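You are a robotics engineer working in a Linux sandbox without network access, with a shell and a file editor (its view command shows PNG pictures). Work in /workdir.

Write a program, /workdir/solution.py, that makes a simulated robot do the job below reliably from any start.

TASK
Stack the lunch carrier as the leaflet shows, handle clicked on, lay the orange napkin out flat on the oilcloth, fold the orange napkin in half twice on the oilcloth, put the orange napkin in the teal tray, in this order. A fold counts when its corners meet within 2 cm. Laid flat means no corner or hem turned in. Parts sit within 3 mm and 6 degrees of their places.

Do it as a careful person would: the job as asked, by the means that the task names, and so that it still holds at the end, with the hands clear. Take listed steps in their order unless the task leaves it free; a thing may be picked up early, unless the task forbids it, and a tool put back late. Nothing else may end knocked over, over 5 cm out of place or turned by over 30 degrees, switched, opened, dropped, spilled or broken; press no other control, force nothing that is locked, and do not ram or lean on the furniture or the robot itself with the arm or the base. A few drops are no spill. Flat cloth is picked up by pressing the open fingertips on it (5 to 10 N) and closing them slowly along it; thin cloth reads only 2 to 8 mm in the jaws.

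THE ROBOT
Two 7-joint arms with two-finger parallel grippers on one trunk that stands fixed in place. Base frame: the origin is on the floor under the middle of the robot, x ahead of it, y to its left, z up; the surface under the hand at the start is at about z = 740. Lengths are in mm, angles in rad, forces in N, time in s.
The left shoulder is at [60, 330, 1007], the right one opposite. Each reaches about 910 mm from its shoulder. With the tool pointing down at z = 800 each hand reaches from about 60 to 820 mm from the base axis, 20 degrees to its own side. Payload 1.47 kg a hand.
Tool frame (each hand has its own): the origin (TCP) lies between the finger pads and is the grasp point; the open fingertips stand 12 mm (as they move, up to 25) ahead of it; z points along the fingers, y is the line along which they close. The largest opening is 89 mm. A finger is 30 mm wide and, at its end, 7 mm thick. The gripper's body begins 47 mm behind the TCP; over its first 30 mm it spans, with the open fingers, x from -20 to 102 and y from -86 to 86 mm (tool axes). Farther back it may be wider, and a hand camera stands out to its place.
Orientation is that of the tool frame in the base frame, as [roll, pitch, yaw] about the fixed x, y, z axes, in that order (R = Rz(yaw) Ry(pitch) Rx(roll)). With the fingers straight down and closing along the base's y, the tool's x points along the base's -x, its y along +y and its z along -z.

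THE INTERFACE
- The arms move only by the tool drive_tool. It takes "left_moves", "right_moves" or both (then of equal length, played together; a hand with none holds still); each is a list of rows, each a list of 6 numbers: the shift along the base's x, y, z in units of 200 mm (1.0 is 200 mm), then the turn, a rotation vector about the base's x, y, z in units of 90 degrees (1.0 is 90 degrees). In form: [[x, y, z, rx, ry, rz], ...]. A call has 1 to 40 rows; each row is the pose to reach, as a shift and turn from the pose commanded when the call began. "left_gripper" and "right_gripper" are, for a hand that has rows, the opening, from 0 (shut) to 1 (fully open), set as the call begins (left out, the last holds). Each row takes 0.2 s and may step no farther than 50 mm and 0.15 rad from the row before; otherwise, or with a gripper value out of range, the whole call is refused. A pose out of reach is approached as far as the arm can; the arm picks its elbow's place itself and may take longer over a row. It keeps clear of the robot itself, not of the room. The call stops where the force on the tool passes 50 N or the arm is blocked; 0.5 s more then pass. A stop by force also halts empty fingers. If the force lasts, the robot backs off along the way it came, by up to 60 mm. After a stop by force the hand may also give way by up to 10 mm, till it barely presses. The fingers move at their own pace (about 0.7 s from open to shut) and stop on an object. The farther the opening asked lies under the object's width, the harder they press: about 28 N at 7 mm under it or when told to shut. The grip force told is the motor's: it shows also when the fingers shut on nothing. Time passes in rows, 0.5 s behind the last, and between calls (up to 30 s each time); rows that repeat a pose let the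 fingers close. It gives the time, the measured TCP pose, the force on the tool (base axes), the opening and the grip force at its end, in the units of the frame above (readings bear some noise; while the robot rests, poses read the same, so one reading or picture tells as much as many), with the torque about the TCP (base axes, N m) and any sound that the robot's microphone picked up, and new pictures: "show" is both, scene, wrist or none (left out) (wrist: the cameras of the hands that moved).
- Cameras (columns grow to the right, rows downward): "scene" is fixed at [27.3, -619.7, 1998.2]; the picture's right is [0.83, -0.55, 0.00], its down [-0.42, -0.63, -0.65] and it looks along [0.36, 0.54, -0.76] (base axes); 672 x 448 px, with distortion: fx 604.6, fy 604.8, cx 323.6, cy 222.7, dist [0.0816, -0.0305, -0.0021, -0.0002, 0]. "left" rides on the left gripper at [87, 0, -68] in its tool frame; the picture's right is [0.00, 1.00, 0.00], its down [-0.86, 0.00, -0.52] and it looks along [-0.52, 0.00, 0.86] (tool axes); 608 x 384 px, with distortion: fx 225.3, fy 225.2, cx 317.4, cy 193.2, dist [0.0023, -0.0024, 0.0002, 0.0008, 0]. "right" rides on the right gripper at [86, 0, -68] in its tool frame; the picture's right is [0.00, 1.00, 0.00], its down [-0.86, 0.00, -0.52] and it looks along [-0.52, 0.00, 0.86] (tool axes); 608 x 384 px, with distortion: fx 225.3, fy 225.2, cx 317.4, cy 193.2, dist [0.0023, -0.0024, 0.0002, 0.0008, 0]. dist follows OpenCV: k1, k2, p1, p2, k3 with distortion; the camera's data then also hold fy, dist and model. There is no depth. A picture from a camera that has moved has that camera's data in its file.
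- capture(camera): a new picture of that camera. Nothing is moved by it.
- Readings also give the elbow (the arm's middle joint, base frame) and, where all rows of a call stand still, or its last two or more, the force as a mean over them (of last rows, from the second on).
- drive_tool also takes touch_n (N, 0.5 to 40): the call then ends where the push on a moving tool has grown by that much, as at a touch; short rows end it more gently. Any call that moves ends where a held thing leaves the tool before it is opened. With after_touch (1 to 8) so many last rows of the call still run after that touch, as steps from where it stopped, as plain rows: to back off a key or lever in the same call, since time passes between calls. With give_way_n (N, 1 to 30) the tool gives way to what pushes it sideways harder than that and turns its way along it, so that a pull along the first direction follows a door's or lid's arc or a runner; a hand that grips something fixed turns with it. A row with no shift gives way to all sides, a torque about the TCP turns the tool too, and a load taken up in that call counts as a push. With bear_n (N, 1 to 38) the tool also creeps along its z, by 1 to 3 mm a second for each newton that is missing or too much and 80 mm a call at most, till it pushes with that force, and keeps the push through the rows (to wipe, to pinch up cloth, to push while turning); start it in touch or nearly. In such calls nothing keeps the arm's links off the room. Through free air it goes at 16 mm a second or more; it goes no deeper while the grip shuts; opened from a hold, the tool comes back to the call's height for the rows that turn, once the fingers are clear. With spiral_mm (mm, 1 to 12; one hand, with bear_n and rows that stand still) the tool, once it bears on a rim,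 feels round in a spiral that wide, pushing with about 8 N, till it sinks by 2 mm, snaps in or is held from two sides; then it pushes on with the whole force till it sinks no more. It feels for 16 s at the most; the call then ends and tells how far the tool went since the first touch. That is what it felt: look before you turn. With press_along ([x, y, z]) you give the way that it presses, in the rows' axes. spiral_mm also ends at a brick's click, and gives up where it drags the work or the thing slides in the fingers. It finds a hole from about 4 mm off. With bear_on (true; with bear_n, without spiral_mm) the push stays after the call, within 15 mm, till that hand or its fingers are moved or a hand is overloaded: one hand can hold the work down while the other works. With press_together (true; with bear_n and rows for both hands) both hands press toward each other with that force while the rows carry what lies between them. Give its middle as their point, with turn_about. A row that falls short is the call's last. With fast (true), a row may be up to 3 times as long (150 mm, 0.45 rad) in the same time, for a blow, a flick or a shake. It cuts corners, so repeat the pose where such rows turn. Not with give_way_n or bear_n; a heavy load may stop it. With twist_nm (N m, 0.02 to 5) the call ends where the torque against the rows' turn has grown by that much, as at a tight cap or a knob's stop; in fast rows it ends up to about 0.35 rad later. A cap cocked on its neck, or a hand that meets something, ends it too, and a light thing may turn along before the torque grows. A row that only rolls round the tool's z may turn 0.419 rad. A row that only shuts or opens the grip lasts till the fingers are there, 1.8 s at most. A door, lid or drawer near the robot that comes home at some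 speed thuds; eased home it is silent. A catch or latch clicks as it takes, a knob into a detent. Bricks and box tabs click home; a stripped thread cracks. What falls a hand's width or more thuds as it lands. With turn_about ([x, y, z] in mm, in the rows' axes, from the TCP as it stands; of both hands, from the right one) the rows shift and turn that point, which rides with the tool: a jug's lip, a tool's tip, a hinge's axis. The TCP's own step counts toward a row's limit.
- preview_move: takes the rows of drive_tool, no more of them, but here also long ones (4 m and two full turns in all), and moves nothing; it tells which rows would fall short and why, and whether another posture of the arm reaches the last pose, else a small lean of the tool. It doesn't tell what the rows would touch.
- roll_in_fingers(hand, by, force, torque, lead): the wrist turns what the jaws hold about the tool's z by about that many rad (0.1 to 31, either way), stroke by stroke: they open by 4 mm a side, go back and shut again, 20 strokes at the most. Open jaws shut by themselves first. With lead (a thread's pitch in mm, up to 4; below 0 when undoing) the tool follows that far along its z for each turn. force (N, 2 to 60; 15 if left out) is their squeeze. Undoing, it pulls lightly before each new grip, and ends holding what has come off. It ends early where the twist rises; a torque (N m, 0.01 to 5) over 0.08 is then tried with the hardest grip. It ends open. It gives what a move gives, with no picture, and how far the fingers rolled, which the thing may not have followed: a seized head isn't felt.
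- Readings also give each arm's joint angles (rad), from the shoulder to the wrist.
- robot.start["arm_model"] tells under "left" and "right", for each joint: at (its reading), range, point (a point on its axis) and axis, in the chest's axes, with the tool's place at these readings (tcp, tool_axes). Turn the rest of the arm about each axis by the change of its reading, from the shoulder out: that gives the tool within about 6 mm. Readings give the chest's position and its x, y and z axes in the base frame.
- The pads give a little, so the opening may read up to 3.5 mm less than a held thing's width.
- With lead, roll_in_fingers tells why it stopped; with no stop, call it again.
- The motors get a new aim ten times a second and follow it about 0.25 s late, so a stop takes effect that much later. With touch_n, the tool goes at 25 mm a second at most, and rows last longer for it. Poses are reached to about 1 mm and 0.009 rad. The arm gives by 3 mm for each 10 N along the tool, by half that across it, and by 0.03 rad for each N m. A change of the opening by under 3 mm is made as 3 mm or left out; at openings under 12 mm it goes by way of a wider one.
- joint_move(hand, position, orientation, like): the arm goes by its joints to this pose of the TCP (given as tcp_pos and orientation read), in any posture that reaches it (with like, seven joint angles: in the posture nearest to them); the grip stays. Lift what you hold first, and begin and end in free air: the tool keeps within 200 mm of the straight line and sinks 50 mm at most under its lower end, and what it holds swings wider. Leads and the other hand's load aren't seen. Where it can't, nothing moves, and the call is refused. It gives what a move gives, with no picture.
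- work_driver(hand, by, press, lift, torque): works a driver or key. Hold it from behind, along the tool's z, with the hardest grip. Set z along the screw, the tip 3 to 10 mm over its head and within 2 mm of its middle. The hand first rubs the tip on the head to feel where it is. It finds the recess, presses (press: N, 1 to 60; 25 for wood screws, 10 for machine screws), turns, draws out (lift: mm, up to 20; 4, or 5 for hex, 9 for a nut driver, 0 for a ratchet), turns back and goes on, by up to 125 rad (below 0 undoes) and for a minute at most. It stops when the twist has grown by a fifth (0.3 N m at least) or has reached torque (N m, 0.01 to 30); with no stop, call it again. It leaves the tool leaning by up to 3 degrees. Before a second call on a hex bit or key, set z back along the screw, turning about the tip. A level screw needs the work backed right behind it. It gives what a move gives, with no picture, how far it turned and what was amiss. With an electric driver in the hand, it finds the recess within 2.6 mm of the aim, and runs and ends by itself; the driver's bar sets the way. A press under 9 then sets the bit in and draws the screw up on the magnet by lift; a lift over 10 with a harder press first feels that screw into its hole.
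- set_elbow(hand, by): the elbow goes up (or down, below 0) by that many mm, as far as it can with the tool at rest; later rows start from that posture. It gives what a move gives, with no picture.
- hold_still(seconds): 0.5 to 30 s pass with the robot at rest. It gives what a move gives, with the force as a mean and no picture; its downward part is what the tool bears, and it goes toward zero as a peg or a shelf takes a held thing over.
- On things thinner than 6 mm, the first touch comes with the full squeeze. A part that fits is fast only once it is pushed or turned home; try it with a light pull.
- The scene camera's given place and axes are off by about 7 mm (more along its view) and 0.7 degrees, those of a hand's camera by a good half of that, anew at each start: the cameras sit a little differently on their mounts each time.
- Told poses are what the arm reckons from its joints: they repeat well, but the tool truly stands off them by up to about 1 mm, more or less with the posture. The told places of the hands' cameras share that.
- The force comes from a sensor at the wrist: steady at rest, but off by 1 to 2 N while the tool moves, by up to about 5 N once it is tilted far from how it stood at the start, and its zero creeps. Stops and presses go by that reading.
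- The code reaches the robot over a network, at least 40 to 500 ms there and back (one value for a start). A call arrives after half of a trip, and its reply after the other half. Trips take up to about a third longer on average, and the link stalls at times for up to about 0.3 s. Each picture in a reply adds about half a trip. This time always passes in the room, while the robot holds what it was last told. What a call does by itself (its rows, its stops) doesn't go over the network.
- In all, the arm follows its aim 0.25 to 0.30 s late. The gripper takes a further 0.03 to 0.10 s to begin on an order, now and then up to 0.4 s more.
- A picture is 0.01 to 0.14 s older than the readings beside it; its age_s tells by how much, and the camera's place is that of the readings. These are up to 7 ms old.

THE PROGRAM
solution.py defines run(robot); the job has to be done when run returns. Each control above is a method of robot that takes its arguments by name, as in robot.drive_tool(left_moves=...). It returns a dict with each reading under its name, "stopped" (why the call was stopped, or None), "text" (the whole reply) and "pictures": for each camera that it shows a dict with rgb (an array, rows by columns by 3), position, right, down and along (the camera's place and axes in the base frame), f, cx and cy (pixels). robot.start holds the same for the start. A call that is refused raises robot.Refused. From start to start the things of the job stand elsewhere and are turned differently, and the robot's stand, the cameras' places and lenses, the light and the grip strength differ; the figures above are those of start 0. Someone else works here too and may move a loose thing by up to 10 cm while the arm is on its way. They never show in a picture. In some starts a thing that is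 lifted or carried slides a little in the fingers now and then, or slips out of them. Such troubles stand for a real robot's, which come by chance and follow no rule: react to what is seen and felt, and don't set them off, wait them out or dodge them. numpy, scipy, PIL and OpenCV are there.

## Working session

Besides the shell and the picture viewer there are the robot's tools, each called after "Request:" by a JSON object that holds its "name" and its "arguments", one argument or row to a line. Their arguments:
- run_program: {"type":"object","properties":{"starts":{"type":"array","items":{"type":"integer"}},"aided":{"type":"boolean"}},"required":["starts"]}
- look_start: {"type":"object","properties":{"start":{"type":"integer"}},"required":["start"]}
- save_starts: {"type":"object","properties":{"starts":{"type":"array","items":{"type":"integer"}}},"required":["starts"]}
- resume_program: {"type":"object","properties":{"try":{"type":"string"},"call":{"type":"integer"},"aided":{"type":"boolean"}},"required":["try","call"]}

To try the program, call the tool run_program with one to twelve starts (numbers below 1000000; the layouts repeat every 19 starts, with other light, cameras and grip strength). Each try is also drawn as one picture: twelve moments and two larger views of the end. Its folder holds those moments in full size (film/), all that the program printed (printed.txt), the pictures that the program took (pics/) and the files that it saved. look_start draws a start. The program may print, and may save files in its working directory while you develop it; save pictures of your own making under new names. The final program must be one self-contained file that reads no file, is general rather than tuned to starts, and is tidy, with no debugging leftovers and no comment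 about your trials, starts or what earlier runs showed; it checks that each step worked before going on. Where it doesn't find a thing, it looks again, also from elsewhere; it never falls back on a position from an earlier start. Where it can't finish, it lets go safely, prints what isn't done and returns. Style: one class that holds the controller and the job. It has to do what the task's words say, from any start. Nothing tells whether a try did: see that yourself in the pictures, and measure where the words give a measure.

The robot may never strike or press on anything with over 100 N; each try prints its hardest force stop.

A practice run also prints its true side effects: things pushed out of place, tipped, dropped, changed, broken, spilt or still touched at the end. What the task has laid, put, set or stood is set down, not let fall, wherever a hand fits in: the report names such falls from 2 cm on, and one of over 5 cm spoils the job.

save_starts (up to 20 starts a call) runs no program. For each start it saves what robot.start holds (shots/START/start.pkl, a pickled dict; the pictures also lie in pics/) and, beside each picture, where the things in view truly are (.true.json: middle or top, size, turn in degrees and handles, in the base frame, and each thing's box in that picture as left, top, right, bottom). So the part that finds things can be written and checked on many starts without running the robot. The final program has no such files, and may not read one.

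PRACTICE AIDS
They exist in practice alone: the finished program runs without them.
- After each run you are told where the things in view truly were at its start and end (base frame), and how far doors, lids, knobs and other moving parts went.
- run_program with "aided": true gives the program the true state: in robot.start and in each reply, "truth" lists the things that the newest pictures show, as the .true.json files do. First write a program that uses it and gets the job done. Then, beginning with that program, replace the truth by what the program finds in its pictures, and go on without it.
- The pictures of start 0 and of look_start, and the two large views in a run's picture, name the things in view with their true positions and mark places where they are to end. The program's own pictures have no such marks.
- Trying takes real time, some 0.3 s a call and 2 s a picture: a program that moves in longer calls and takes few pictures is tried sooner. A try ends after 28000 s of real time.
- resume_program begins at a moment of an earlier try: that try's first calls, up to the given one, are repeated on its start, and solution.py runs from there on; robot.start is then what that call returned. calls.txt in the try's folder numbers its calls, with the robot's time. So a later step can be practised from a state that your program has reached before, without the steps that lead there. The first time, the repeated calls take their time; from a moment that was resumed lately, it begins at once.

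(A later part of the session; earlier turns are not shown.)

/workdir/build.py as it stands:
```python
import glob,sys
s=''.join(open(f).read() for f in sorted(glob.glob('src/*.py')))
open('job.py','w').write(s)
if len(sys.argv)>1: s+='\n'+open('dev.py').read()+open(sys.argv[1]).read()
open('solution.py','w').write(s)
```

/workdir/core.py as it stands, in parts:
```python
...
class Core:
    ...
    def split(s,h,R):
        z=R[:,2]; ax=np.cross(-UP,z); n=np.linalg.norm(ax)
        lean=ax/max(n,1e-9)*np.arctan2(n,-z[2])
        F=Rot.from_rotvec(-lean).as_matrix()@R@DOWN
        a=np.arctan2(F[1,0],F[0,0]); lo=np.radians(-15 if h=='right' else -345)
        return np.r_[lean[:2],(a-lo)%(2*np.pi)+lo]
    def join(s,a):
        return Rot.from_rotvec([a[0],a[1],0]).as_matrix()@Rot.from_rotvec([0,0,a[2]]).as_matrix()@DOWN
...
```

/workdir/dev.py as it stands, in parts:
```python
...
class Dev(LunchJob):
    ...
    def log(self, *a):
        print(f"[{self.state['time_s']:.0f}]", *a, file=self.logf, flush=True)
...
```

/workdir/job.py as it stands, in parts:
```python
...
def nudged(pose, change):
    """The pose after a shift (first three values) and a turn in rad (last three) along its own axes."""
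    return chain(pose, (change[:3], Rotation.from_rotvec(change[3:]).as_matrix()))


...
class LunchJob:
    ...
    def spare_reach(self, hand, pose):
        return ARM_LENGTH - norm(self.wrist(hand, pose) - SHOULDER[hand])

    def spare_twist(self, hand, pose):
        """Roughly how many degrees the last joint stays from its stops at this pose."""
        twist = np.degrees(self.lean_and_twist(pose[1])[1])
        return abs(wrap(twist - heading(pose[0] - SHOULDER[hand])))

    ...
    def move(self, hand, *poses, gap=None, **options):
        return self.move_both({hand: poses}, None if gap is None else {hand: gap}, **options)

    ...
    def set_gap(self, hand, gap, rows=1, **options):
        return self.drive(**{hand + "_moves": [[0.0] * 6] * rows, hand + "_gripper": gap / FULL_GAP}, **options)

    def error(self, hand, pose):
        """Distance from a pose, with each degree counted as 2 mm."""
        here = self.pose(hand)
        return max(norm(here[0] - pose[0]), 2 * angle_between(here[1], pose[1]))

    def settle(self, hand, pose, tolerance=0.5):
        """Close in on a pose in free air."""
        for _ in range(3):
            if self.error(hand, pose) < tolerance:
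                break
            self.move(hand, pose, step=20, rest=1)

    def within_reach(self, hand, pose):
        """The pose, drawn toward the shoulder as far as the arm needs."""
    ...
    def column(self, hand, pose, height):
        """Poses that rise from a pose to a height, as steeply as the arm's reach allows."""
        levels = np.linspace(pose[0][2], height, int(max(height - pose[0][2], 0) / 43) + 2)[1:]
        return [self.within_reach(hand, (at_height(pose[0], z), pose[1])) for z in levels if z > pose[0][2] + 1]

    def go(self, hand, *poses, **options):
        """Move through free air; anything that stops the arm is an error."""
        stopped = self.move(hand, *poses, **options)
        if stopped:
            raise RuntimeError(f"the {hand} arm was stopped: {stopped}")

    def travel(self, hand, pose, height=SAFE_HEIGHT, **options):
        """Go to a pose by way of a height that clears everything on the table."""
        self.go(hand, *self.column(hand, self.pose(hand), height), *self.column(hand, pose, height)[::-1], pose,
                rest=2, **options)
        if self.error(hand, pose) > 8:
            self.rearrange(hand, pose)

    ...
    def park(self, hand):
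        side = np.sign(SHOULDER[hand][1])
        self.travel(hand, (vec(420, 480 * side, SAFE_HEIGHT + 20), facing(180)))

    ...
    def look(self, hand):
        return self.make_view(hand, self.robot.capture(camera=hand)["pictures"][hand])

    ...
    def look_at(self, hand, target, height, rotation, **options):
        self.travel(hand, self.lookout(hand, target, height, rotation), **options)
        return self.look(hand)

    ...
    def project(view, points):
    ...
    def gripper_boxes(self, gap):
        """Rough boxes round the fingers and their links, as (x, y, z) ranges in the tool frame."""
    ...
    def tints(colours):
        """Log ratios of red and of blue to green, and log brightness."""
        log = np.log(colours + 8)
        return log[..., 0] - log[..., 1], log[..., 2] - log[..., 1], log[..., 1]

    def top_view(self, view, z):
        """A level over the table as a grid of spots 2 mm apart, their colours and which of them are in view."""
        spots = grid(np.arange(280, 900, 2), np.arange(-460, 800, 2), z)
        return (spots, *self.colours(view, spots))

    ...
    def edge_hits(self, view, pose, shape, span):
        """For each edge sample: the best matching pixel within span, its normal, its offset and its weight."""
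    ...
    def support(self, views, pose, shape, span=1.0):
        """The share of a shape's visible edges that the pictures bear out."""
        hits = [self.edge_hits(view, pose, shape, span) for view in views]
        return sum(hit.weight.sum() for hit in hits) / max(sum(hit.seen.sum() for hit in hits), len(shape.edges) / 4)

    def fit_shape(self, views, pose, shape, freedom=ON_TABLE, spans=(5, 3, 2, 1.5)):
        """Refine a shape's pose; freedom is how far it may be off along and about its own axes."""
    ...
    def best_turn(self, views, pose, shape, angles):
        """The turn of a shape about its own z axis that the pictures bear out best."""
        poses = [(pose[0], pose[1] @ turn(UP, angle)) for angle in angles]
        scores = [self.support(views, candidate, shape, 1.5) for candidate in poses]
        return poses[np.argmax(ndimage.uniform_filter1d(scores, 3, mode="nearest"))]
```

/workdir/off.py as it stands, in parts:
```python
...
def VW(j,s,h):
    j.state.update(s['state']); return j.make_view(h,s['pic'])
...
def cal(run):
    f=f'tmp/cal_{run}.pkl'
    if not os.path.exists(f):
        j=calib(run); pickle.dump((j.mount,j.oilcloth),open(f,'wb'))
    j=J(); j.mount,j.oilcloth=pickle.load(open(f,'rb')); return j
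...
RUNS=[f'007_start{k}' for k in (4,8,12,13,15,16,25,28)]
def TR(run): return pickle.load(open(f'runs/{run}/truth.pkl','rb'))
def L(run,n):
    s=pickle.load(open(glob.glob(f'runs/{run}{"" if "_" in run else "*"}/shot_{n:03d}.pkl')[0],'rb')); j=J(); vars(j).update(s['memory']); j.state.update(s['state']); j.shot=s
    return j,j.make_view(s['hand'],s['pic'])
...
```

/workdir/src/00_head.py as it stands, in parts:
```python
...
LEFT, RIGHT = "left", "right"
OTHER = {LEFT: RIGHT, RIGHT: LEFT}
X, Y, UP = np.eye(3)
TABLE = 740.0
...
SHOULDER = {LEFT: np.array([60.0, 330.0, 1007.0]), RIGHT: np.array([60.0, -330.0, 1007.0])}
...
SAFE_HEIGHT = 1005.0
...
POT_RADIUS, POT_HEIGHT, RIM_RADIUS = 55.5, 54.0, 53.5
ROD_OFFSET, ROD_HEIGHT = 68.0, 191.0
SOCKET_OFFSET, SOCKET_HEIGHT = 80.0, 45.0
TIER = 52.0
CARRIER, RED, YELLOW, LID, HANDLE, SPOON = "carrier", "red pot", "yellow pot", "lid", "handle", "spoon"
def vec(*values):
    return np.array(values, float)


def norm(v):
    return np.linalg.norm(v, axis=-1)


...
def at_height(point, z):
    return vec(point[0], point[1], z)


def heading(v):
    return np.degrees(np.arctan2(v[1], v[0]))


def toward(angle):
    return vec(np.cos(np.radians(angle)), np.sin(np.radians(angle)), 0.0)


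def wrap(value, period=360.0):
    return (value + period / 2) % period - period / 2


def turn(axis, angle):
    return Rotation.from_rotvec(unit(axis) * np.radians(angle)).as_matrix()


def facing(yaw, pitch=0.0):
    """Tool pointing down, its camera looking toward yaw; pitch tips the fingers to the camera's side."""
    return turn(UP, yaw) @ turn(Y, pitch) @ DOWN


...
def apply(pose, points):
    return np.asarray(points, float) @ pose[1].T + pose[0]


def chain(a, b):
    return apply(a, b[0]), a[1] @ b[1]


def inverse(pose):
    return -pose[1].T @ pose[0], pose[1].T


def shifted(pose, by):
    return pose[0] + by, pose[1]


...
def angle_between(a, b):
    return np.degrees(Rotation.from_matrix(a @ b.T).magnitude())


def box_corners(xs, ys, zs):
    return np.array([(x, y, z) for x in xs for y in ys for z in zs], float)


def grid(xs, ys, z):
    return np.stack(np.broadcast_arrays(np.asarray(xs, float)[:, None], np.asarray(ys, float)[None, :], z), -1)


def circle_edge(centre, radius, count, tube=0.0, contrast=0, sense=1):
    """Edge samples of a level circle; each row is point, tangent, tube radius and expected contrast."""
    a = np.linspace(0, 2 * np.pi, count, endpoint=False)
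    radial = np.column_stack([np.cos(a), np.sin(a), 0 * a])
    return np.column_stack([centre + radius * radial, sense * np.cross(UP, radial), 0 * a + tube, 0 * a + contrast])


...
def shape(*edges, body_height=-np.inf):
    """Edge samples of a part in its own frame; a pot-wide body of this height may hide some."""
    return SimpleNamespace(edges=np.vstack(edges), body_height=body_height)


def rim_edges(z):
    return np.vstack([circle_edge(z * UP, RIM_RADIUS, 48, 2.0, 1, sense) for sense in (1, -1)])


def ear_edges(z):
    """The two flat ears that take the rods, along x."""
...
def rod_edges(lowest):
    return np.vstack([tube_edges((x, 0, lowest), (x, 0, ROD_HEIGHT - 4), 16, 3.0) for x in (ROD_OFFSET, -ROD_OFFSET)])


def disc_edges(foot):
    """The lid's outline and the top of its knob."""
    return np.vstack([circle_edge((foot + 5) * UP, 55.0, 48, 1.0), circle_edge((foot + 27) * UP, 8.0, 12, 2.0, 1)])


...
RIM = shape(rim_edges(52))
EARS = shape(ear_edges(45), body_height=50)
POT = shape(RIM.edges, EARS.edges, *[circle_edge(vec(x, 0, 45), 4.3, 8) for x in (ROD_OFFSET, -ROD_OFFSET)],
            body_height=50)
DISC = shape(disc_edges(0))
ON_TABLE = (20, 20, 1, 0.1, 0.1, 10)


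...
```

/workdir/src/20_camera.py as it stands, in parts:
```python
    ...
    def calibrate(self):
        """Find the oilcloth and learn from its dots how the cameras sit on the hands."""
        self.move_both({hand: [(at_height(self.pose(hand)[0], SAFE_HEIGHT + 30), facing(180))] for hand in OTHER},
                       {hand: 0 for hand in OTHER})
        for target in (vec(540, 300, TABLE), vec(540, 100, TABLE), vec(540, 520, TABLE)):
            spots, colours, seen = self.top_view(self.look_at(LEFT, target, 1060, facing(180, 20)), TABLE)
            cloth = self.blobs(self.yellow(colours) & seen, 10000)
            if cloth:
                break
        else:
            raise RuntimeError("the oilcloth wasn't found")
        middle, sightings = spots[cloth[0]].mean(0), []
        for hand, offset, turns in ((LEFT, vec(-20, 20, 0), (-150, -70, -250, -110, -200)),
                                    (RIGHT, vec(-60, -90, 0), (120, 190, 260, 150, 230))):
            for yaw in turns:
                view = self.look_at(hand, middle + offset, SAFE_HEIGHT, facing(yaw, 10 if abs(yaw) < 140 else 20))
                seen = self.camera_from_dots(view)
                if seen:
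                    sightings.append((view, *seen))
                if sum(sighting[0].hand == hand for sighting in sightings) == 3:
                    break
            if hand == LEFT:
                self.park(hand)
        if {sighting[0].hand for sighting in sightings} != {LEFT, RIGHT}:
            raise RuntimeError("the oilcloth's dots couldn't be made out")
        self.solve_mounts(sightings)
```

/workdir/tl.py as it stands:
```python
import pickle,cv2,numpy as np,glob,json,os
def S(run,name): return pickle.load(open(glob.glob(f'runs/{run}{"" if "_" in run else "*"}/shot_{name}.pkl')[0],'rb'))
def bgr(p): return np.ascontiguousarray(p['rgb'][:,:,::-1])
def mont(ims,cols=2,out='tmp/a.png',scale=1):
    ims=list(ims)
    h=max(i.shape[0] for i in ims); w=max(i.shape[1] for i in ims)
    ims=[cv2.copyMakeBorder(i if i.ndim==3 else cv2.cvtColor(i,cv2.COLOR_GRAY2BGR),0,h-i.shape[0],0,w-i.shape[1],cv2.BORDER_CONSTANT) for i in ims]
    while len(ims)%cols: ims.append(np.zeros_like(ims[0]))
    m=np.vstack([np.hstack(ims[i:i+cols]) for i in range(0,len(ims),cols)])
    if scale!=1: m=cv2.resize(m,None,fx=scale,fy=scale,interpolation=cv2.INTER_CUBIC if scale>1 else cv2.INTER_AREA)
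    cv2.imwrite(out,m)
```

View /workdir/tmp/a.png

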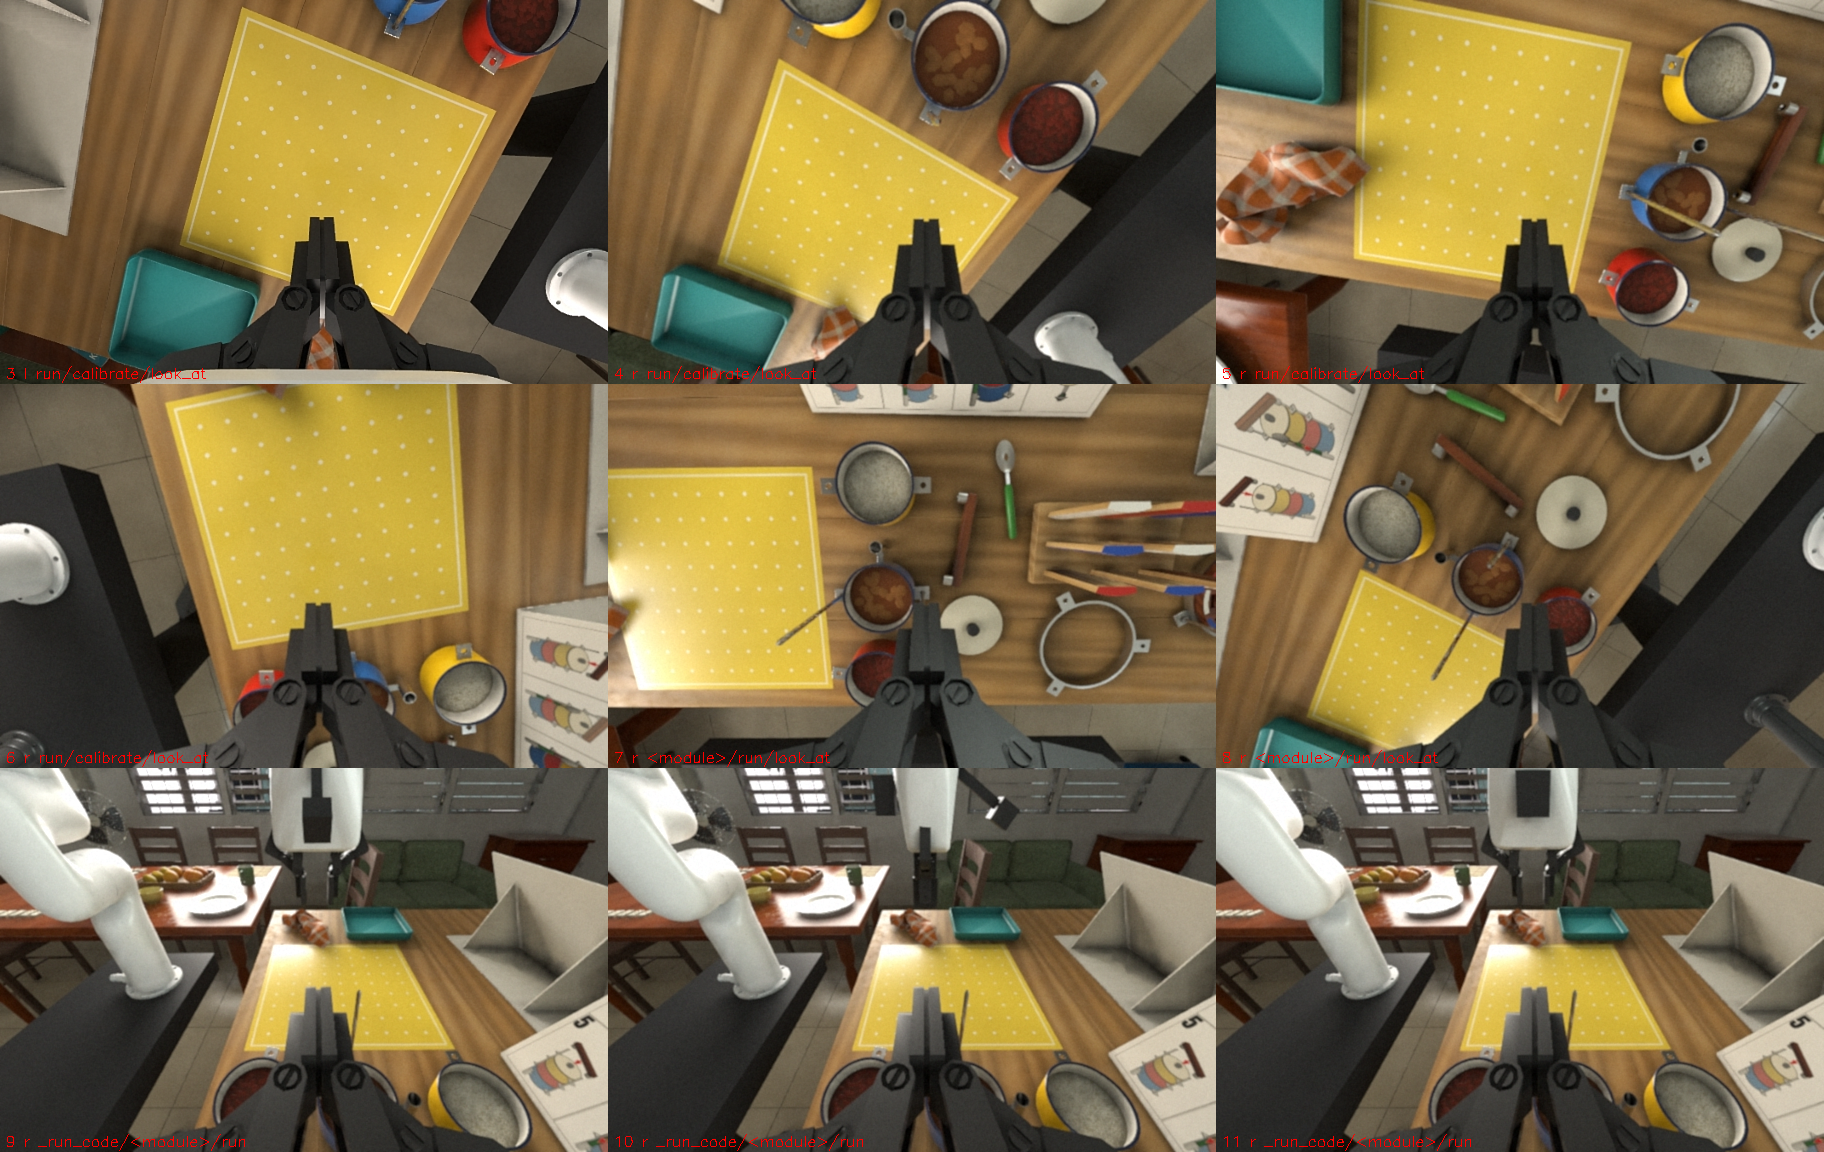

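```bash
cd /workdir && cat > src/40_parts.py <<'E'
    # ---------------------------------------------------------------- finding the parts

    def tiers(self):
        return min(len(self.stack), 3)

    def shape_of(self, name):
        if name != CARRIER:
            return SHAPES[name]
        level = TIER * (self.tiers() - 1)
        top = disc_edges(level + TIER) if LID in self.stack else rim_edges(level + 52)
        ears = [ear_edges(45 + TIER * k) for k in range(1, self.tiers())]
        return shape(top, RODS.edges, SOCKET.edges, *ears, body_height=level + 50)

    def past_load(self, view):
        """The view without the part of it that the hand's load hides."""
        held = self.held[view.hand]
        if not held:
            return view
        free = np.ones_like(view.free)
        for corners in BULK[held.name]:
            pixels = self.project(view, apply(chain(view.tool, held.pose), corners))
            cv2.fillConvexPoly(free, cv2.convexHull(pixels.astype(np.int32)), 0)
        return SimpleNamespace(**{**vars(view), "free": view.free * cv2.erode(free, np.ones((9, 9)))})

    @staticmethod
    def ring_mean(feature, inner, outer):
        """Mean of a top view's feature over a ring round each spot."""
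        radius = norm(grid(np.arange(-70, 71, 2), np.arange(-70, 71, 2), 0))
        ring = (radius >= inner) & (radius <= outer)
        return cv2.filter2D(feature.astype(np.float32), -1, ring / ring.sum(), borderType=cv2.BORDER_CONSTANT)

    @staticmethod
    def peaks(spots, score, least):
        cells = (score > least) & (score == ndimage.maximum_filter(score, 25))
        return spots[cells][np.argsort(-score[cells])][:6]

    def spot_rim(self, view, name, foot):
        """An open pot standing at a height, found by its dark rim and told from the others by what is in it."""
        spots, colours, seen = self.top_view(view, foot + 52)
        light = np.log(colours[..., 0] + 8)
        groove = np.clip((ndimage.grey_closing(light, 7) - light) / 0.3, 0, 1) * seen
        score = (self.ring_mean(groove, 52, 55) - self.ring_mean(groove, 60, 64) / 2) / np.maximum(
            self.ring_mean(seen, 52, 55), 0.6)
        for centre in self.peaks(spots, score, 0.35):
            food = seen & (norm(spots - centre) < 25)
            if food.sum() < 40:
                continue
            red, blue, _ = self.tints(np.median(colours[food], 0))
            if name == (YELLOW if red < 0.16 else RED if red + blue > 0.2 else CARRIER):
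                pose = self.fit_shape([view], (at_height(centre, foot), np.eye(3)), RIM)
                if self.support([view], pose, RIM) > 0.6:
                    return pose
        return None

    def spot_lid(self, view, foot=TABLE):
        spots, colours, seen = self.top_view(view, foot + 8)
        red, blue, light = self.tints(colours)
        pale = (abs(red) < 0.14) & (blue > -0.32) & (light > 4.3) & seen
        share = [self.ring_mean(pale, *ring) / np.maximum(self.ring_mean(seen, *ring), 0.5)
                 for ring in ((34, 52), (60, 68))]
        for centre in self.peaks(spots, share[0] - share[1] / 2, 0.6):
            pose = self.fit_shape([view], (at_height(centre, foot), np.eye(3)), DISC, spans=(8, 5, 3, 2))
            (knob, dome), (visible, _) = self.colours(view, apply(pose, [(0, 0, 28), (0, 0, 200)]))
            top = seen & (norm(spots - centre) < 45)
            if visible and knob[1] < 0.65 * np.median(colours[top, 1]) and self.support([view], pose, DISC) > 0.6:
                return pose
        return None

    def spot_pot(self, view, name):
        pose = self.spot_rim(view, name, TABLE)
        return pose and self.best_turn([view], pose, EARS, np.arange(0, 180, 1.5))

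    def spot_carrier(self, view):
        level = TIER * (self.tiers() - 1)
        if LID in self.stack:
            top = self.spot_lid(view, TABLE + level + TIER)
        else:
            top = self.spot_rim(view, self.stack[-1], TABLE + level)
        if not top:
            return None
        known = self.parts.get(CARRIER, top)[1]
        whole = self.shape_of(CARRIER)
        pose = self.best_turn([view], (at_height(top[0], TABLE), known), whole, np.arange(-90, 90, 1.5))
        pose = self.fit_shape([view], pose, whole, spans=(3, 2))
        sides = [pose, (pose[0], pose[1] @ turn(UP, 180))]
        marks = [self.socket_mark(view, side, whole.body_height) for side in sides]
        if CARRIER in self.parts or max(marks) > 0.25:
            return sides[int(marks[1] > marks[0] + 0.25)]
        return None

    def socket_mark(self, view, pose, body_height):
        """How clearly the socket's dark mouth shows where a pose of the carrier has it."""
        hits = self.edge_hits(view, pose, shape(SOCKET.edges, body_height=body_height), 1.5)
        return np.quantile(hits.weight, 0.3)

    def spot(self, name, view):
        """Look for a part in a picture and note its pose; returns whether it was found."""
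        view, outline = self.past_load(view), self.shape_of(name)
        if name == CARRIER:
            pose = self.spot_carrier(view)
        elif name == LID:
            pose = self.spot_lid(view)
        else:
            pose = self.spot_pot(view, name)
        if pose:
            self.parts[name] = self.fit_shape([view], pose, outline, spans=(3, 2, 1.5))
        return bool(pose)

    def search(self, name, hand=RIGHT):
        """Look for a part where it was last seen, then all over the table."""
        targets = [(at_height(self.parts[name][0], TABLE), yaw) for yaw in (180, 110)] if name in self.parts else []
        targets += [(vec(x, y, TABLE), yaw) for x, y, yaw in SEARCH_VIEWS]
        for target, yaw in targets:
            rotation = facing(yaw, 0 if self.held[hand] else 20)
            if self.spot(name, self.look_at(hand, target, 1040, rotation)):
                return self.parts[name]
        raise RuntimeError(f"the {name} wasn't found")

E
cat > src/50_carrier.py <<'E'
    # ---------------------------------------------------------------- picking and placing

    def posts(self, without=None):
        """What stands on the table, as rows of x, y, radius and top of upright cylinders."""
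        rows = []
        for name, pose in self.parts.items():
            if name == CARRIER:
                top = POT_HEIGHT + TIER * (self.tiers() - 1)
                own = [(0, 0, POT_RADIUS, top + 8 * (LID in self.stack)), (0, SOCKET_OFFSET, 10, SOCKET_HEIGHT)]
                own += [(x, 0, *size) for x in (ROD_OFFSET, -ROD_OFFSET) for size in ((3, ROD_HEIGHT), (15, top - 8))]
            elif name in (RED, YELLOW):
                own = [(x, 0, 14, 46) for x in (ROD_OFFSET, -ROD_OFFSET)]
                own += [(0, 0, POT_RADIUS, POT_HEIGHT)] * (name != without)
            else:
                continue
            rows += [(*apply(pose, (x, y, 0))[:2], radius, TABLE + top) for x, y, radius, top in own]
        return np.array(rows)

    def clearance(self, pose, gap, posts):
        """Least distance between the gripper at a pose and the posts."""
        boxes = self.gripper_boxes(gap) + [((70, 103), (-16, 16), (-88, -47)), ((30, 90), (-12, 12), (-130, -80))]
        points = np.vstack([box_corners(*(np.linspace(*span, 4) for span in box)) for box in boxes])
        points = apply(pose, points)[:, None]
        return np.maximum(norm(points[..., :2] - posts[:, :2]) - posts[:, 2], points[..., 2] - posts[:, 3]).min()

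    def ease(self, hand, pose):
        """How comfortably an arm takes a pose; below zero it can't."""
        return min(self.spare_reach(hand, pose) / 2, (self.spare_twist(hand, pose) - 10) / 2)

    def clear_for(self, hand):
        """Park the other hand if it is over the work."""
        other = OTHER[hand]
        if not self.held[other] and self.pose(other)[0][1] * np.sign(SHOULDER[other][1]) < 450:
            self.park(other)

    def take(self, name, choose, gap, widths, hover=110):
        """Pick a part up with the grasp that choose() offers, as (hand, pose); returns the hand."""
        if name not in self.parts:
            self.clear_for(RIGHT)
            self.search(name)
        for _ in range(5):
            hand, grasp = choose()
            self.clear_for(hand)
            above = self.within_reach(hand, shifted(grasp, hover * UP))
            self.travel(hand, above, gap=gap)
            before = self.parts[name]
            if not self.spot(name, self.look(hand)):
                self.search(name, hand)
                continue
            seen_by, grasp_now = choose(hand, grasp)
            if self.error(hand, shifted(grasp_now, above[0] - grasp[0])) < 15:
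                break
        else:
            raise RuntimeError(f"the {name} doesn't stay put")
        grasp = grasp_now
        self.go(hand, *self.column(hand, grasp, above[0][2])[-2::-1], shifted(grasp, 30 * UP), step=25, rest=1)
        if self.move(hand, grasp, touch_n=6, rest=1) and self.error(hand, grasp) > 4:
            del self.parts[name]
            raise RuntimeError(f"the fingers met something over the {name}")
        self.set_gap(hand, 0, 2)
        if not widths[0] < self.gap(hand) < widths[1]:
            del self.parts[name]
            raise RuntimeError(f"the fingers didn't close on the {name}")
        found = self.parts.pop(name)
        self.held[hand] = SimpleNamespace(name=name, pose=chain(inverse(self.pose(hand)), found), origin=found,
                                          gap=gap, width=self.gap(hand))
        self.go(hand, shifted(self.pose(hand), 15 * UP), step=8)
        return hand

    def gauge(self, hand, view, freedom):
        """Measure how the hand's load sits in the fingers."""
        held = self.held[hand]
        pose = self.fit_shape([view], chain(view.tool, held.pose), SHAPES[held.name], freedom, (16, 10, 6, 4, 3, 2))
        if self.support([view], pose, SHAPES[held.name], 2) < 0.45:
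            raise RuntimeError(f"the {held.name} isn't in the fingers as it should be")
        held.pose = chain(inverse(view.tool), pose)

    def tool_for(self, hand, pose):
        """The tool pose that brings the hand's load to a pose."""
        return chain(pose, inverse(self.held[hand].pose))

    def let_go(self, hand, rise=60):
        self.set_gap(hand, self.held[hand].gap, 2)
        self.held[hand] = None
        self.go(hand, *self.column(hand, self.pose(hand), self.pose(hand)[0][2] + rise), step=20)

    # ---------------------------------------------------------------- stacking the carrier

    def seat(self, height, flipped=False):
        """The pose of a part whose foot is at a height over the carrier's."""
        return chain(self.parts[CARRIER], (height * UP, turn(UP, 180 * flipped)))

    def pot_grasps(self, name, only=None, near=None):
        """The best pinch on a pot's wall, given what stands round it and where it has to go."""
        pot, posts, options = self.parts[name], self.posts(name), []
        for angle in np.arange(0, 360, 7.5):
            for side in (90, -90):
                local = 52.5 * toward(angle) + (POT_HEIGHT + 5) * UP, facing(angle + side)
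                grasp = chain(pot, local)
                room = self.clearance(grasp, POT_GAP, posts) - 2
                for hand in [only] if only and room > -10 else OTHER if room > -10 else []:
                    for flipped in (False, True):
                        over = chain(self.seat(ROD_HEIGHT - 30, flipped), local)
                        margin = min(room, self.ease(hand, grasp), self.ease(hand, over), 10)
                        bonus = 3 * abs(toward(angle)[1]) + (hand == RIGHT) + min(self.ease(hand, over), 40) / 20
                        if near:
                            bonus -= angle_between(grasp[1], near[1]) / 3
                        options.append((margin + bonus, margin, hand, grasp))
        _, margin, hand, grasp = max(options, key=lambda option: option[0], default=(0, -1, None, None))
        if margin < 0:
            raise RuntimeError(f"no hand can get at the {name}")
        return hand, grasp

    def line_up(self, hand, height, freedom):
        """Bring the hand's load over the carrier, its foot at a height; returns whether it is flipped."""
        for _ in range(4):
            flipped = max((False, True), key=lambda f: self.ease(hand, self.tool_for(hand, self.seat(height, f))))
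            over = self.tool_for(hand, self.seat(ROD_HEIGHT + 12, flipped))
            self.travel(hand, self.within_reach(hand, shifted(over, -70 * over[1][:, 0])), over[0][2])
            view, before = self.look(hand), self.parts[CARRIER]
            self.gauge(hand, view, freedom)
            if not self.spot(CARRIER, view):
                self.search(CARRIER, hand)
            elif norm(self.parts[CARRIER][0] - before[0]) < 15:
                return flipped
        raise RuntimeError("the carrier doesn't stay put")

    def stack_pot(self, name):
        hand = self.take(name, lambda *known: self.pot_grasps(name, *known), POT_GAP, (0.5, 10))
        self.go(hand, *self.column(hand, self.pose(hand), SAFE_HEIGHT), step=30)
        flipped = self.line_up(hand, ROD_HEIGHT - 30, IN_PINCH)
        ready = self.tool_for(hand, self.seat(ROD_HEIGHT - 43 + 6, flipped))
        self.go(hand, self.within_reach(hand, shifted(ready, 40 * UP)), shifted(ready, 15 * UP), ready, step=25, rest=2)
        self.settle(hand, ready)
        self.look(hand)
        foot = TIER * self.tiers()
        self.move(hand, self.tool_for(hand, self.seat(foot - 8, flipped)), touch_n=4, step=8)
        self.look(hand)
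        if abs(chain(self.pose(hand), self.held[hand].pose)[0][2] - TABLE - foot) > 6:
            raise RuntimeError(f"the {name} didn't go down the rods")
        self.let_go(hand)
        self.stack.append(name)

E
python - <<'E'
p='/workdir/src/00_head.py'; s=open(p).read()
s=s.replace('''ON_TABLE = (20, 20, 1, 0.1, 0.1, 10)
''','''RODS = shape(rod_edges(40), ear_edges(19))
SOCKET = shape(circle_edge(vec(0, SOCKET_OFFSET, SOCKET_HEIGHT), 7.5, 16, contrast=1))
SHAPES = {RED: POT, YELLOW: POT, LID: DISC}

# Convex pieces that cover what a held part hides from the camera.
POT_BULK = [np.vstack([circle_edge(z * UP, POT_RADIUS, 24)[:, :3] for z in (0, POT_HEIGHT)]),
            box_corners((-79, 79), (-11, 11), (43, 46))]
BULK = {RED: POT_BULK, YELLOW: POT_BULK}

# How far a part may be off along and about its own axes when its pose is fitted.
ON_TABLE = (20, 20, 1, 0.1, 0.1, 10)
IN_PINCH = (4, 4, 4, 6, 6, 4)

POT_GAP = 24.0
SEARCH_VIEWS = [(570, -100, 180), (440, -20, 110), (650, -150, 200), (430, -150, 180), (560, 80, 150), (450, 150, 220)]
''')
open(p,'w').write(s)
E
cat > t2.py <<'E'
from off import *
import time
def chk(j,v,T,tag):
    out=[]
    for name,n in ((CARRIER,'lunch carrier'),(RED,'red lunch pot'),(YELLOW,'yellow lunch pot'),(LID,'carrier lid')):
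        j.parts={}; t=T.get(n)
        if not t: continue
        c=at_height(t['centre'],740)
        if name==CARRIER: c=c+17*toward(t['yaw']+90)
        if j.spot(name,v):
            p=j.parts[name]; dy=wrap(heading(p[1][:,0])-t['yaw']-180,360 if name==CARRIER else 180) if name!=LID else 0
            out.append(f"{name[:3]} {norm(p[0]-c):4.1f} {dy:6.1f}")
        else: out.append(f"{name[:3]} -{'vis' if j.colours(v,c+50*UP)[1] else '   '}       ")
    print(tag.ljust(18),' | '.join(out))
t0=time.time()
for run in RUNS[1:]:
    j=cal(run); T=TR(run)
    for n in 'survey calR0 calR1 car red lid han'.split()[::2]: chk(j,VW(j,S(run,n),RIGHT),T,run[4:]+n)
for k in (0,8,12,15):
    for n in (7,8):
        j,v=L(f'008_start{k}',n); chk(j,v,j.T,f'{k} {n}')
print(time.time()-t0)
E
python t2.py
```

```text
start8survey       car  0.9   -0.0 | red  1.8    0.4 | yel  1.2   -0.5 | lid  4.4    0.0
start8calR1        car  0.9    0.2 | red  0.7    0.1 | yel  1.8   -0.4 | lid  4.0    0.0Traceback (most recent call last):
  File "/workdir/t2.py", line 18, in <module>
    for n in 'survey calR0 calR1 car red lid han'.split()[::2]: chk(j,VW(j,S(run,n),RIGHT),T,run[4:]+n)
                                                                ~~~^^^^^^^^^^^^^^^^^^^^^^^^^^^^^^^^^^^^
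  File "/workdir/t2.py", line 13, in chk
    else: out.append(f"{name[:3]} -{'vis' if j.colours(v,c+50*UP)[1] else '   '}       ")
                                             ~~~~~~~~~^^^^^^^^^^^
  File "/workdir/job.py", line 406, in colours
    return self.pick(view.image, pixels), self.pick(view.free, pixels) > 0.99
                                          ~~~~~~~~~^^^^^^^^^^^^^^^^^^^
  File "/workdir/job.py", line 401, in pick
    return values[:len(flat)].reshape(*pixels.shape[:-1], *image.shape[2:])
           ~~~~~~~~~~~~~~~~~~~~~~~~~~^^^^^^^^^^^^^^^^^^^^^^^^^^^^^^^^^^^^^^
TypeError: reshape() takes exactly 1 argument (0 given)
```

```bash
cd /workdir && sed -i 's/reshape(\*pixels.shape\[:-1\], \*image.shape\[2:\])/reshape(pixels.shape[:-1] + image.shape[2:])/' src/20_camera.py && python t2.py; cat > t3.py <<'E'
from off import *
ims=[]
for run,n in (('007_start4','lid'),('007_start4','survey'),('007_start8','lid'),('007_start12','lid'),('007_start16','lid'),('007_start25','lid')):
    j=cal(run); T=TR(run); v=VW(j,S(run,n),RIGHT); c=at_height(T['carrier lid']['centre'],740)
    ims.append(over(j,v,(c,np.eye(3)),DISC,70,4))
mont(ims,3)
E
python t3.py
```

```text
start8survey       car  0.9   -0.0 | red  1.8    0.4 | yel  1.2   -0.5 | lid  4.4    0.0
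start8calR1        car  0.9    0.2 | red  0.7    0.1 | yel  1.8   -0.4 | lid  4.0    0.0
start8red          car  2.0   -0.2 | red  1.3    0.5 | yel  0.8    0.2 | lid -          
start8han          car  1.0   -0.1 | red  1.5   -2.6 | yel  1.1   -0.1 | lid -          
start12survey      car  2.4    0.1 | red  1.5   -0.2 | yel  1.6   -0.5 | lid  4.5    0.0
start12calR1       car  2.1    0.1 | red  1.2   -0.2 | yel  1.8   -0.3 | lid  4.2    0.0
start12red         car  1.9    0.2 | red  1.4   -0.3 | yel  1.8    0.9 | lid -          
start12han         car  1.9   -0.1 | red  1.4   -0.4 | yel  1.6    0.8 | lid 295.7    0.0
start13survey      car  0.7    0.1 | red  0.6   -0.2 | yel  0.9    0.2 | lid -          
start13calR1       car  0.7    0.1 | red  0.4   -0.2 | yel  1.0    0.2 | lid -          
start13red         car  1.3    0.2 | red  0.8   -0.2 | yel  1.1    0.7 | lid -          
start13han         car  1.0    0.0 | red  0.5   -0.2 | yel  1.0    0.8 | lid -          
start15survey      car  1.4   -0.3 | red  0.9   -0.1 | yel  1.3   -0.2 | lid -          
start15calR1       car  1.4   -0.4 | red  0.7    0.2 | yel  2.5   -1.1 | lid -          
start15red         car  1.3   -0.3 | red  0.8   -0.1 | yel  1.7    0.8 | lid -          
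start15han         car  0.9   -0.3 | red  1.3    0.4 | yel  1.1    1.4 | lid -          
start16survey      car  1.3   -0.0 | red  1.8   -0.7 | yel  0.9   -0.7 | lid -          
start16calR1       car  1.5   -0.4 | red  1.8   -0.7 | yel  1.0   -0.8 | lid -          
start16red         car  1.1   -0.2 | red  1.5   -0.8 | yel  1.3    0.2 | lid -          
start16han         car  1.0   -1.1 | red  1.6   -0.8 | yel  3.7    0.4 | lid -          
start25survey      car  2.4   -0.5 | red  1.8   -0.4 | yel  3.0   -0.7 | lid -          
start25calR1       car  1.9   -0.5 | red  1.9   -0.4 | yel  2.5   -0.7 | lid -          
start25red         car  2.8   -0.2 | red  2.3   -0.5 | yel  2.1    0.4 | lid -          
start25han         car  2.3   -0.1 | red  2.3   -0.4 | yel  2.0    0.3 | lid -          
start28survey      car  2.2   -0.4 | red  3.9   -1.1 | yel  2.5   -0.2 | lid  4.3    0.0
start28calR1       car  2.3   -0.4 | red  5.2   -0.6 | yel  2.0    0.0 | lid  4.3    0.0
start28red         car  1.8   -0.1 | red  1.2   -0.6 | yel  0.9    0.3 | lid -          
start28han         car -vis        | red  1.6   -0.6 | yel  1.9   -0.1 | lid -          
0 7                car  0.7   -0.6 | red  1.5   -1.0 | yel  2.0   -0.4 | lid  3.1    0.0
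0 8                car  1.5   -0.9 | red  0.9   -0.1 | yel  3.6   -0.8 | lid  4.9    0.0
8 7                car  1.6   -0.4 | red  1.7   -0.9 | yel  2.0   -0.7 | lid  4.0    0.0
8 8                car  2.1   -0.6 | red -           | yel  2.4   -1.2 | lid  4.2    0.0
12 7               car  1.7    0.5 | red -           | yel  2.0   -0.1 | lid  4.7    0.0
12 8               car  1.3    0.1 | red  0.5   -0.4 | yel  2.2   -0.5 | lid  4.4    0.0
15 7               car  1.5   -0.0 | red -           | yel  4.5   -0.7 | lid  3.8    0.0
15 8               car -vis        | red  1.9    1.3 | yel  2.4   -0.6 | lid  4.5    0.0
22.909153938293457
```

View /workdir/tmp/a.png

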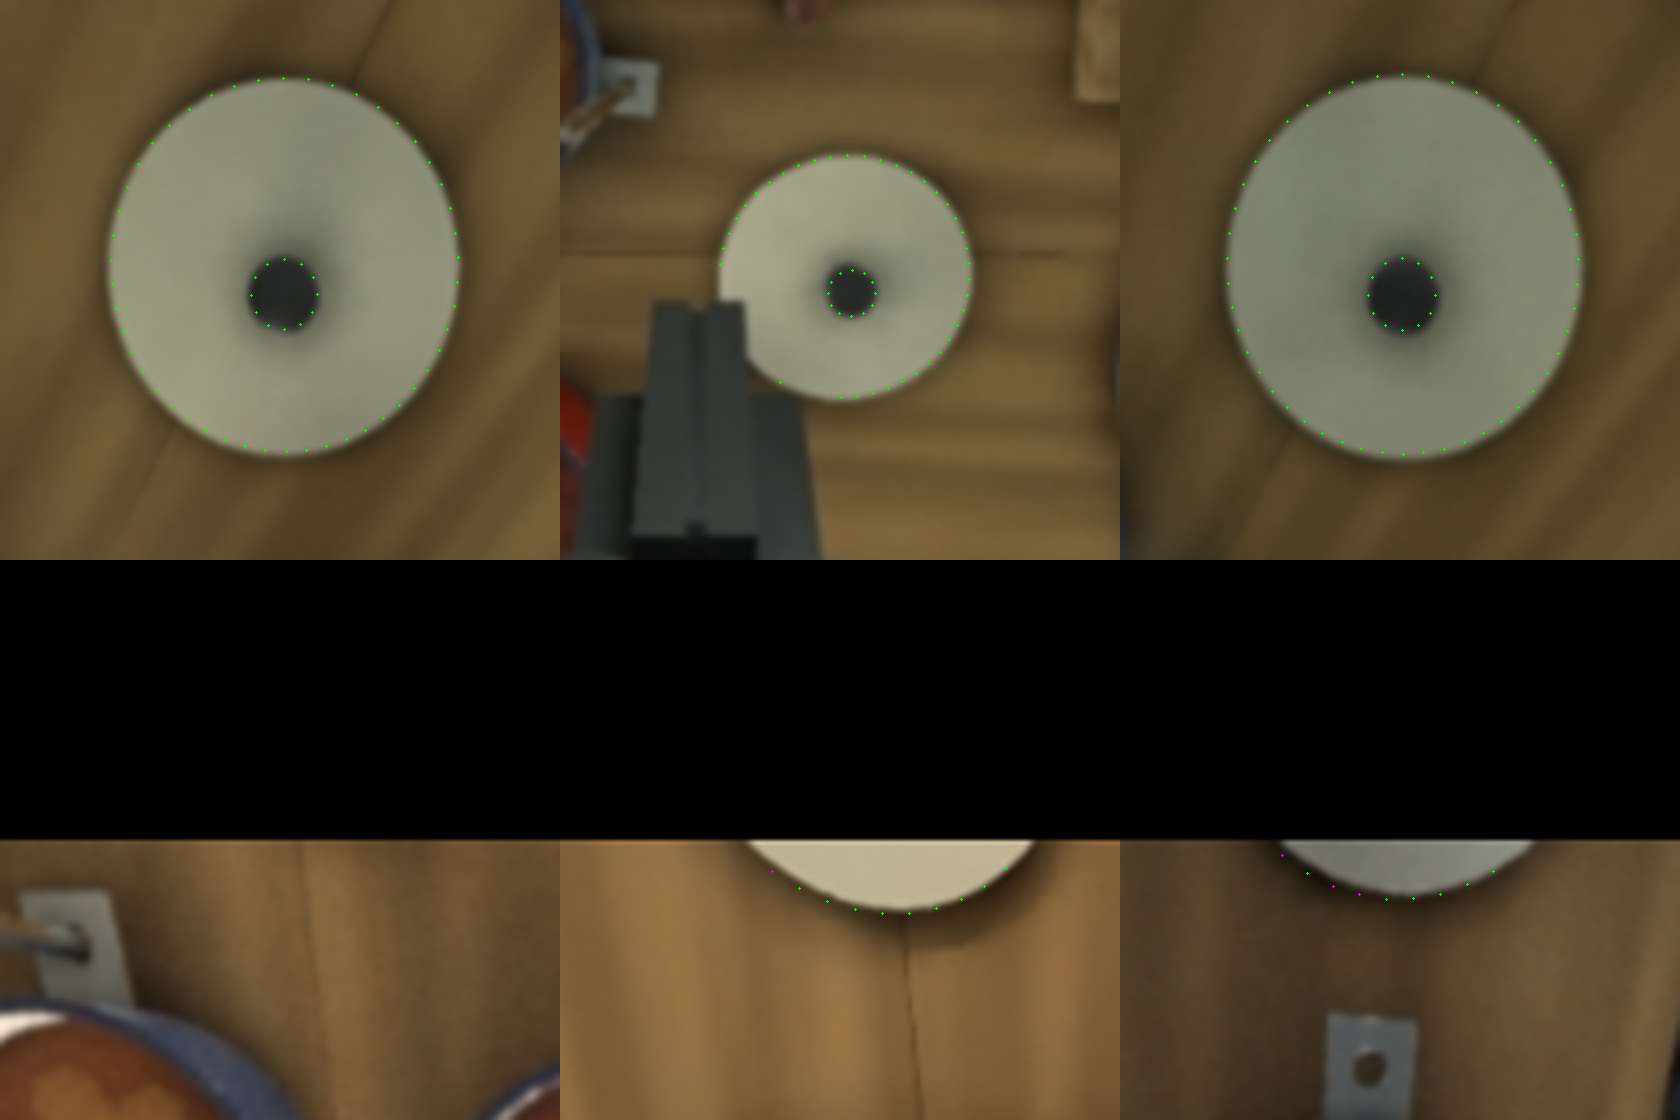

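```bash
cd /workdir && cat > t3.py <<'E'
from off import *
def fitdim(j,vs,c,mk,x0):
    x=np.r_[0,0,x0]
    for span in (4,2,1.5,1.5):
        hits=[j.edge_hits(v,(c+[x[0],x[1],0],np.eye(3)),mk(*x[2:]),span) for v in vs]
        f=lambda y: np.concatenate([((j.project(v,j.outline(v,(c+[y[0],y[1],0],np.eye(3)),mk(*y[2:])))-h.pixels)*h.normals).sum(1)*h.weight for v,h in zip(vs,hits)])
        r=least_squares(f,x,loss='cauchy',f_scale=.4); x=r.x
    return x,np.median(abs(r.fun[r.fun!=0])).round(2)
sets=[]
for run in ('007_start4','007_start8','007_start28'):
    j=cal(run); sets.append((run,j,TR(run),[VW(j,S(run,n),RIGHT) for n in 'survey calR0 calR1 car red lid yel han spo'.split()]))
for k in (0,8,12,15):
    vs=[L(f'008_start{k}',n) for n in (4,5,6,7,8)]; j=vs[-1][0]
    for _,v in vs: v.pose=nudged(v.told,j.mount[v.hand])
    sets.append((k,j,j.T,[v for _,v in vs if v.hand==RIGHT]))
for run,j,T,vs in sets:
    c=at_height(T['carrier lid']['centre'],740)
    print(run,'lid',*fitdim(j,vs,c,lambda r,z:shape(circle_edge(z*UP,r,48,1.,-1)),[55,6]),'knob',*fitdim(j,vs,c,lambda r,z:shape(circle_edge(z*UP,r,16,2.,1)),[8,25]))
    for n in ('red lunch pot','yellow lunch pot'):
        c=at_height(T[n]['centre'],740)
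        print('    ',n[:3],*fitdim(j,vs,c,lambda r,z,t:shape(*[circle_edge(z*UP,r,48,t,1,s) for s in (1,-1)]),[53.5,52,2]))
E
python t3.py
```

```text
007_start4 lid [ 0.22  0.39 55.19  8.  ] 0.13 knob [ 0.28  0.24  8.87 25.93] 0.22
     red [ 0.99 -0.13 53.61 52.35  1.79] 0.27
     yel [ 0.19 -0.24 53.47 52.7   1.72] 0.28
007_start8 lid [-0.62  0.35 55.16  7.73] 0.17 knob [-0.57  0.32  8.82 25.85] 0.21
     red [-0.69  0.06 53.53 52.18  1.76] 0.27
     yel [-0.56 -0.49 53.49 52.04  1.71] 0.27
007_start28 lid [-0.25 -0.02 55.32  7.38] 0.23 knob [-0.18 -0.19  8.71 25.47] 0.34
     red [-0.63  0.83 53.74 51.29  1.79] 0.42
     yel [ 0.36 -1.49 53.68 52.37  1.68] 0.47
0 lid [-1.3  -0.15 55.36  6.66] 0.32 knob [-1.36 -0.02  8.99 24.12] 0.34
     red [-0.79 -0.24 53.68 52.58  1.71] 0.3
     yel [ 0.45 -1.46 53.62 51.38  1.83] 0.5
8 lid [-1.31  0.34 55.36  6.39] 0.25 knob [-1.18  0.12  8.66 24.48] 0.18
     red [-1.34  0.75 53.3  52.75  1.72] 0.37
     yel [-0.02 -1.52 53.5  51.79  1.77] 0.36
12 lid [-0.66 -0.3  55.3   7.53] 0.09 knob [-0.43 -0.48  8.74 25.54] 0.16
     red [-0.05 -0.61 53.24 52.46  1.73] 0.2
     yel [-0.29 -1.33 53.35 52.62  1.82] 0.2
15 lid [-2.57 -0.18 55.26  7.04] 0.29 knob [-2.22 -0.06  8.84 24.89] 0.27
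     red [-1.7   1.11 53.39 52.59  1.91] 0.46
     yel [-1.61 -0.56 53.4  51.21  1.78] 0.49
```

```bash
cd /workdir && python - <<'E'
import re
def sub(p,a,b):
    p='/workdir/src/'+p; s=open(p).read(); assert a in s,(p,a); open(p,'w').write(s.replace(a,b))
sub('00_head.py','''def disc_edges(foot):
    """The lid's outline and the top of its knob."""
    return np.vstack([circle_edge((foot + 5) * UP, 55.0, 48, 1.0), circle_edge((foot + 27) * UP, 8.0, 12, 2.0, 1)])
''','''def knob_edges(foot):
    return circle_edge((foot + 26) * UP, 8.8, 12, 2.0, 1)


def disc_edges(foot):
    return np.vstack([circle_edge((foot + 7.6) * UP, 55.2, 48, 1.0), knob_edges(foot)])
''')
sub('00_head.py','circle_edge(z * UP, RIM_RADIUS, 48, 2.0, 1, sense)','circle_edge((z + 0.2) * UP, RIM_RADIUS, 48, 1.8, 1, sense)')
sub('00_head.py','ON_TABLE = (20, 20, 1, 0.1, 0.1, 10)','ON_TABLE = (20, 20, 0.3, 0.02, 0.02, 10)')
sub('00_head.py','DISC = shape(disc_edges(0))','DISC, KNOB = shape(disc_edges(0)), shape(knob_edges(0))')
sub('40_parts.py','''            (knob, dome), (visible, _) = self.colours(view, apply(pose, [(0, 0, 28), (0, 0, 200)]))
            top = seen & (norm(spots - centre) < 45)
            if visible and knob[1] < 0.65 * np.median(colours[top, 1]) and self.support([view], pose, DISC) > 0.6:
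''','''            knob, visible = self.colours(view, apply(pose, 28 * UP))
            dark = visible and knob[1] < 0.65 * np.median(colours[seen & (norm(spots - centre) < 45), 1])
            if dark and min(self.support([view], pose, DISC), self.support([view], pose, KNOB, 2.5)) > 0.6:
''')
sub('20_camera.py','''        for hand, offset, turns in ((LEFT, vec(-20, 20, 0), (-150, -70, -250, -110, -200)),
                                    (RIGHT, vec(-60, -90, 0), (120, 190, 260, 150, 230))):
            for yaw in turns:
                view = self.look_at(hand, middle + offset, SAFE_HEIGHT, facing(yaw, 10 if abs(yaw) < 140 else 20))
''','''        for hand, views in CALIBRATION_VIEWS.items():
            for x, y, yaw, pitch in views:
                view = self.look_at(hand, middle + (x, y, 0), SAFE_HEIGHT, facing(yaw, pitch))
''')
sub('00_head.py','POT_GAP = 24.0\n','''POT_GAP = 24.0
CALIBRATION_VIEWS = {
    LEFT: [(60, -70, 200, 20), (-90, -30, 280, 10), (0, 110, 110, 20), (0, 0, 250, 10), (-40, 40, 160, 20)],
    RIGHT: [(20, -130, 170, 20), (-150, 20, 110, 15), (-130, -130, 260, 20), (-60, -90, 150, 0), (-60, -90, 230, 20)]}
''')
E
cat > sub.py <<'E'
def sub(p,a,b):
    p='/workdir/src/'+p; s=open(p).read(); assert s.count(a)==1,(p,s.count(a),a); open(p,'w').write(s.replace(a,b))
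def method(p,name,new):
    """replace a whole method (with its decorator kept)"""
    import re
    p='/workdir/src/'+p; s=open(p).read(); i=s.index(f'    def {name}(')
    m=re.search(r'\n\n(    (def |@|# --)|\Z)|\n\Z',s[i:]); j=i+m.start()
    open(p,'w').write(s[:i]+new.strip('\n')+s[j:])
E
cat >> dev.py <<'E'
    def gauge(self, hand, view, freedom):
        h = self.held[hand]; old = h.pose
        try: super().gauge(hand, view, freedom)
        finally:
            d = chain(inverse(old), h.pose); self.log('   gauge', h.name, d[0], np.degrees(Rotation.from_matrix(d[1]).as_rotvec()), 'support %.2f' % self.support([view], chain(view.tool, h.pose), SHAPES[h.name], 2))
    def spot(self, name, view):
        ok = super().spot(name, view); p = self.parts.get(name)
        self.log('   spot', name, ok, ok and (p[0], round(heading(p[1][:, 0]), 1)))
        return ok
    def tell(self, *names):
        for n in names:
            t = self.T.get(n); print(n, t and (t.get('centre'), t.get('yaw'), t.get('tilt'), t.get('foot_top_z')))
E
cat > exp.py <<'E'
def run(robot):
    j=Dev(robot)
    j.calibrate()
    print('oil',j.oilcloth[0],heading(j.oilcloth[1][:,0]),j.state['time_s'])
    for n in (CARRIER,YELLOW,RED): j.search(n)
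    for n in (RED,YELLOW): j.stack_pot(n)
    j.look(RIGHT)
    j.search(CARRIER)
E
python build.py exp.py
```

```text
(no output)
```

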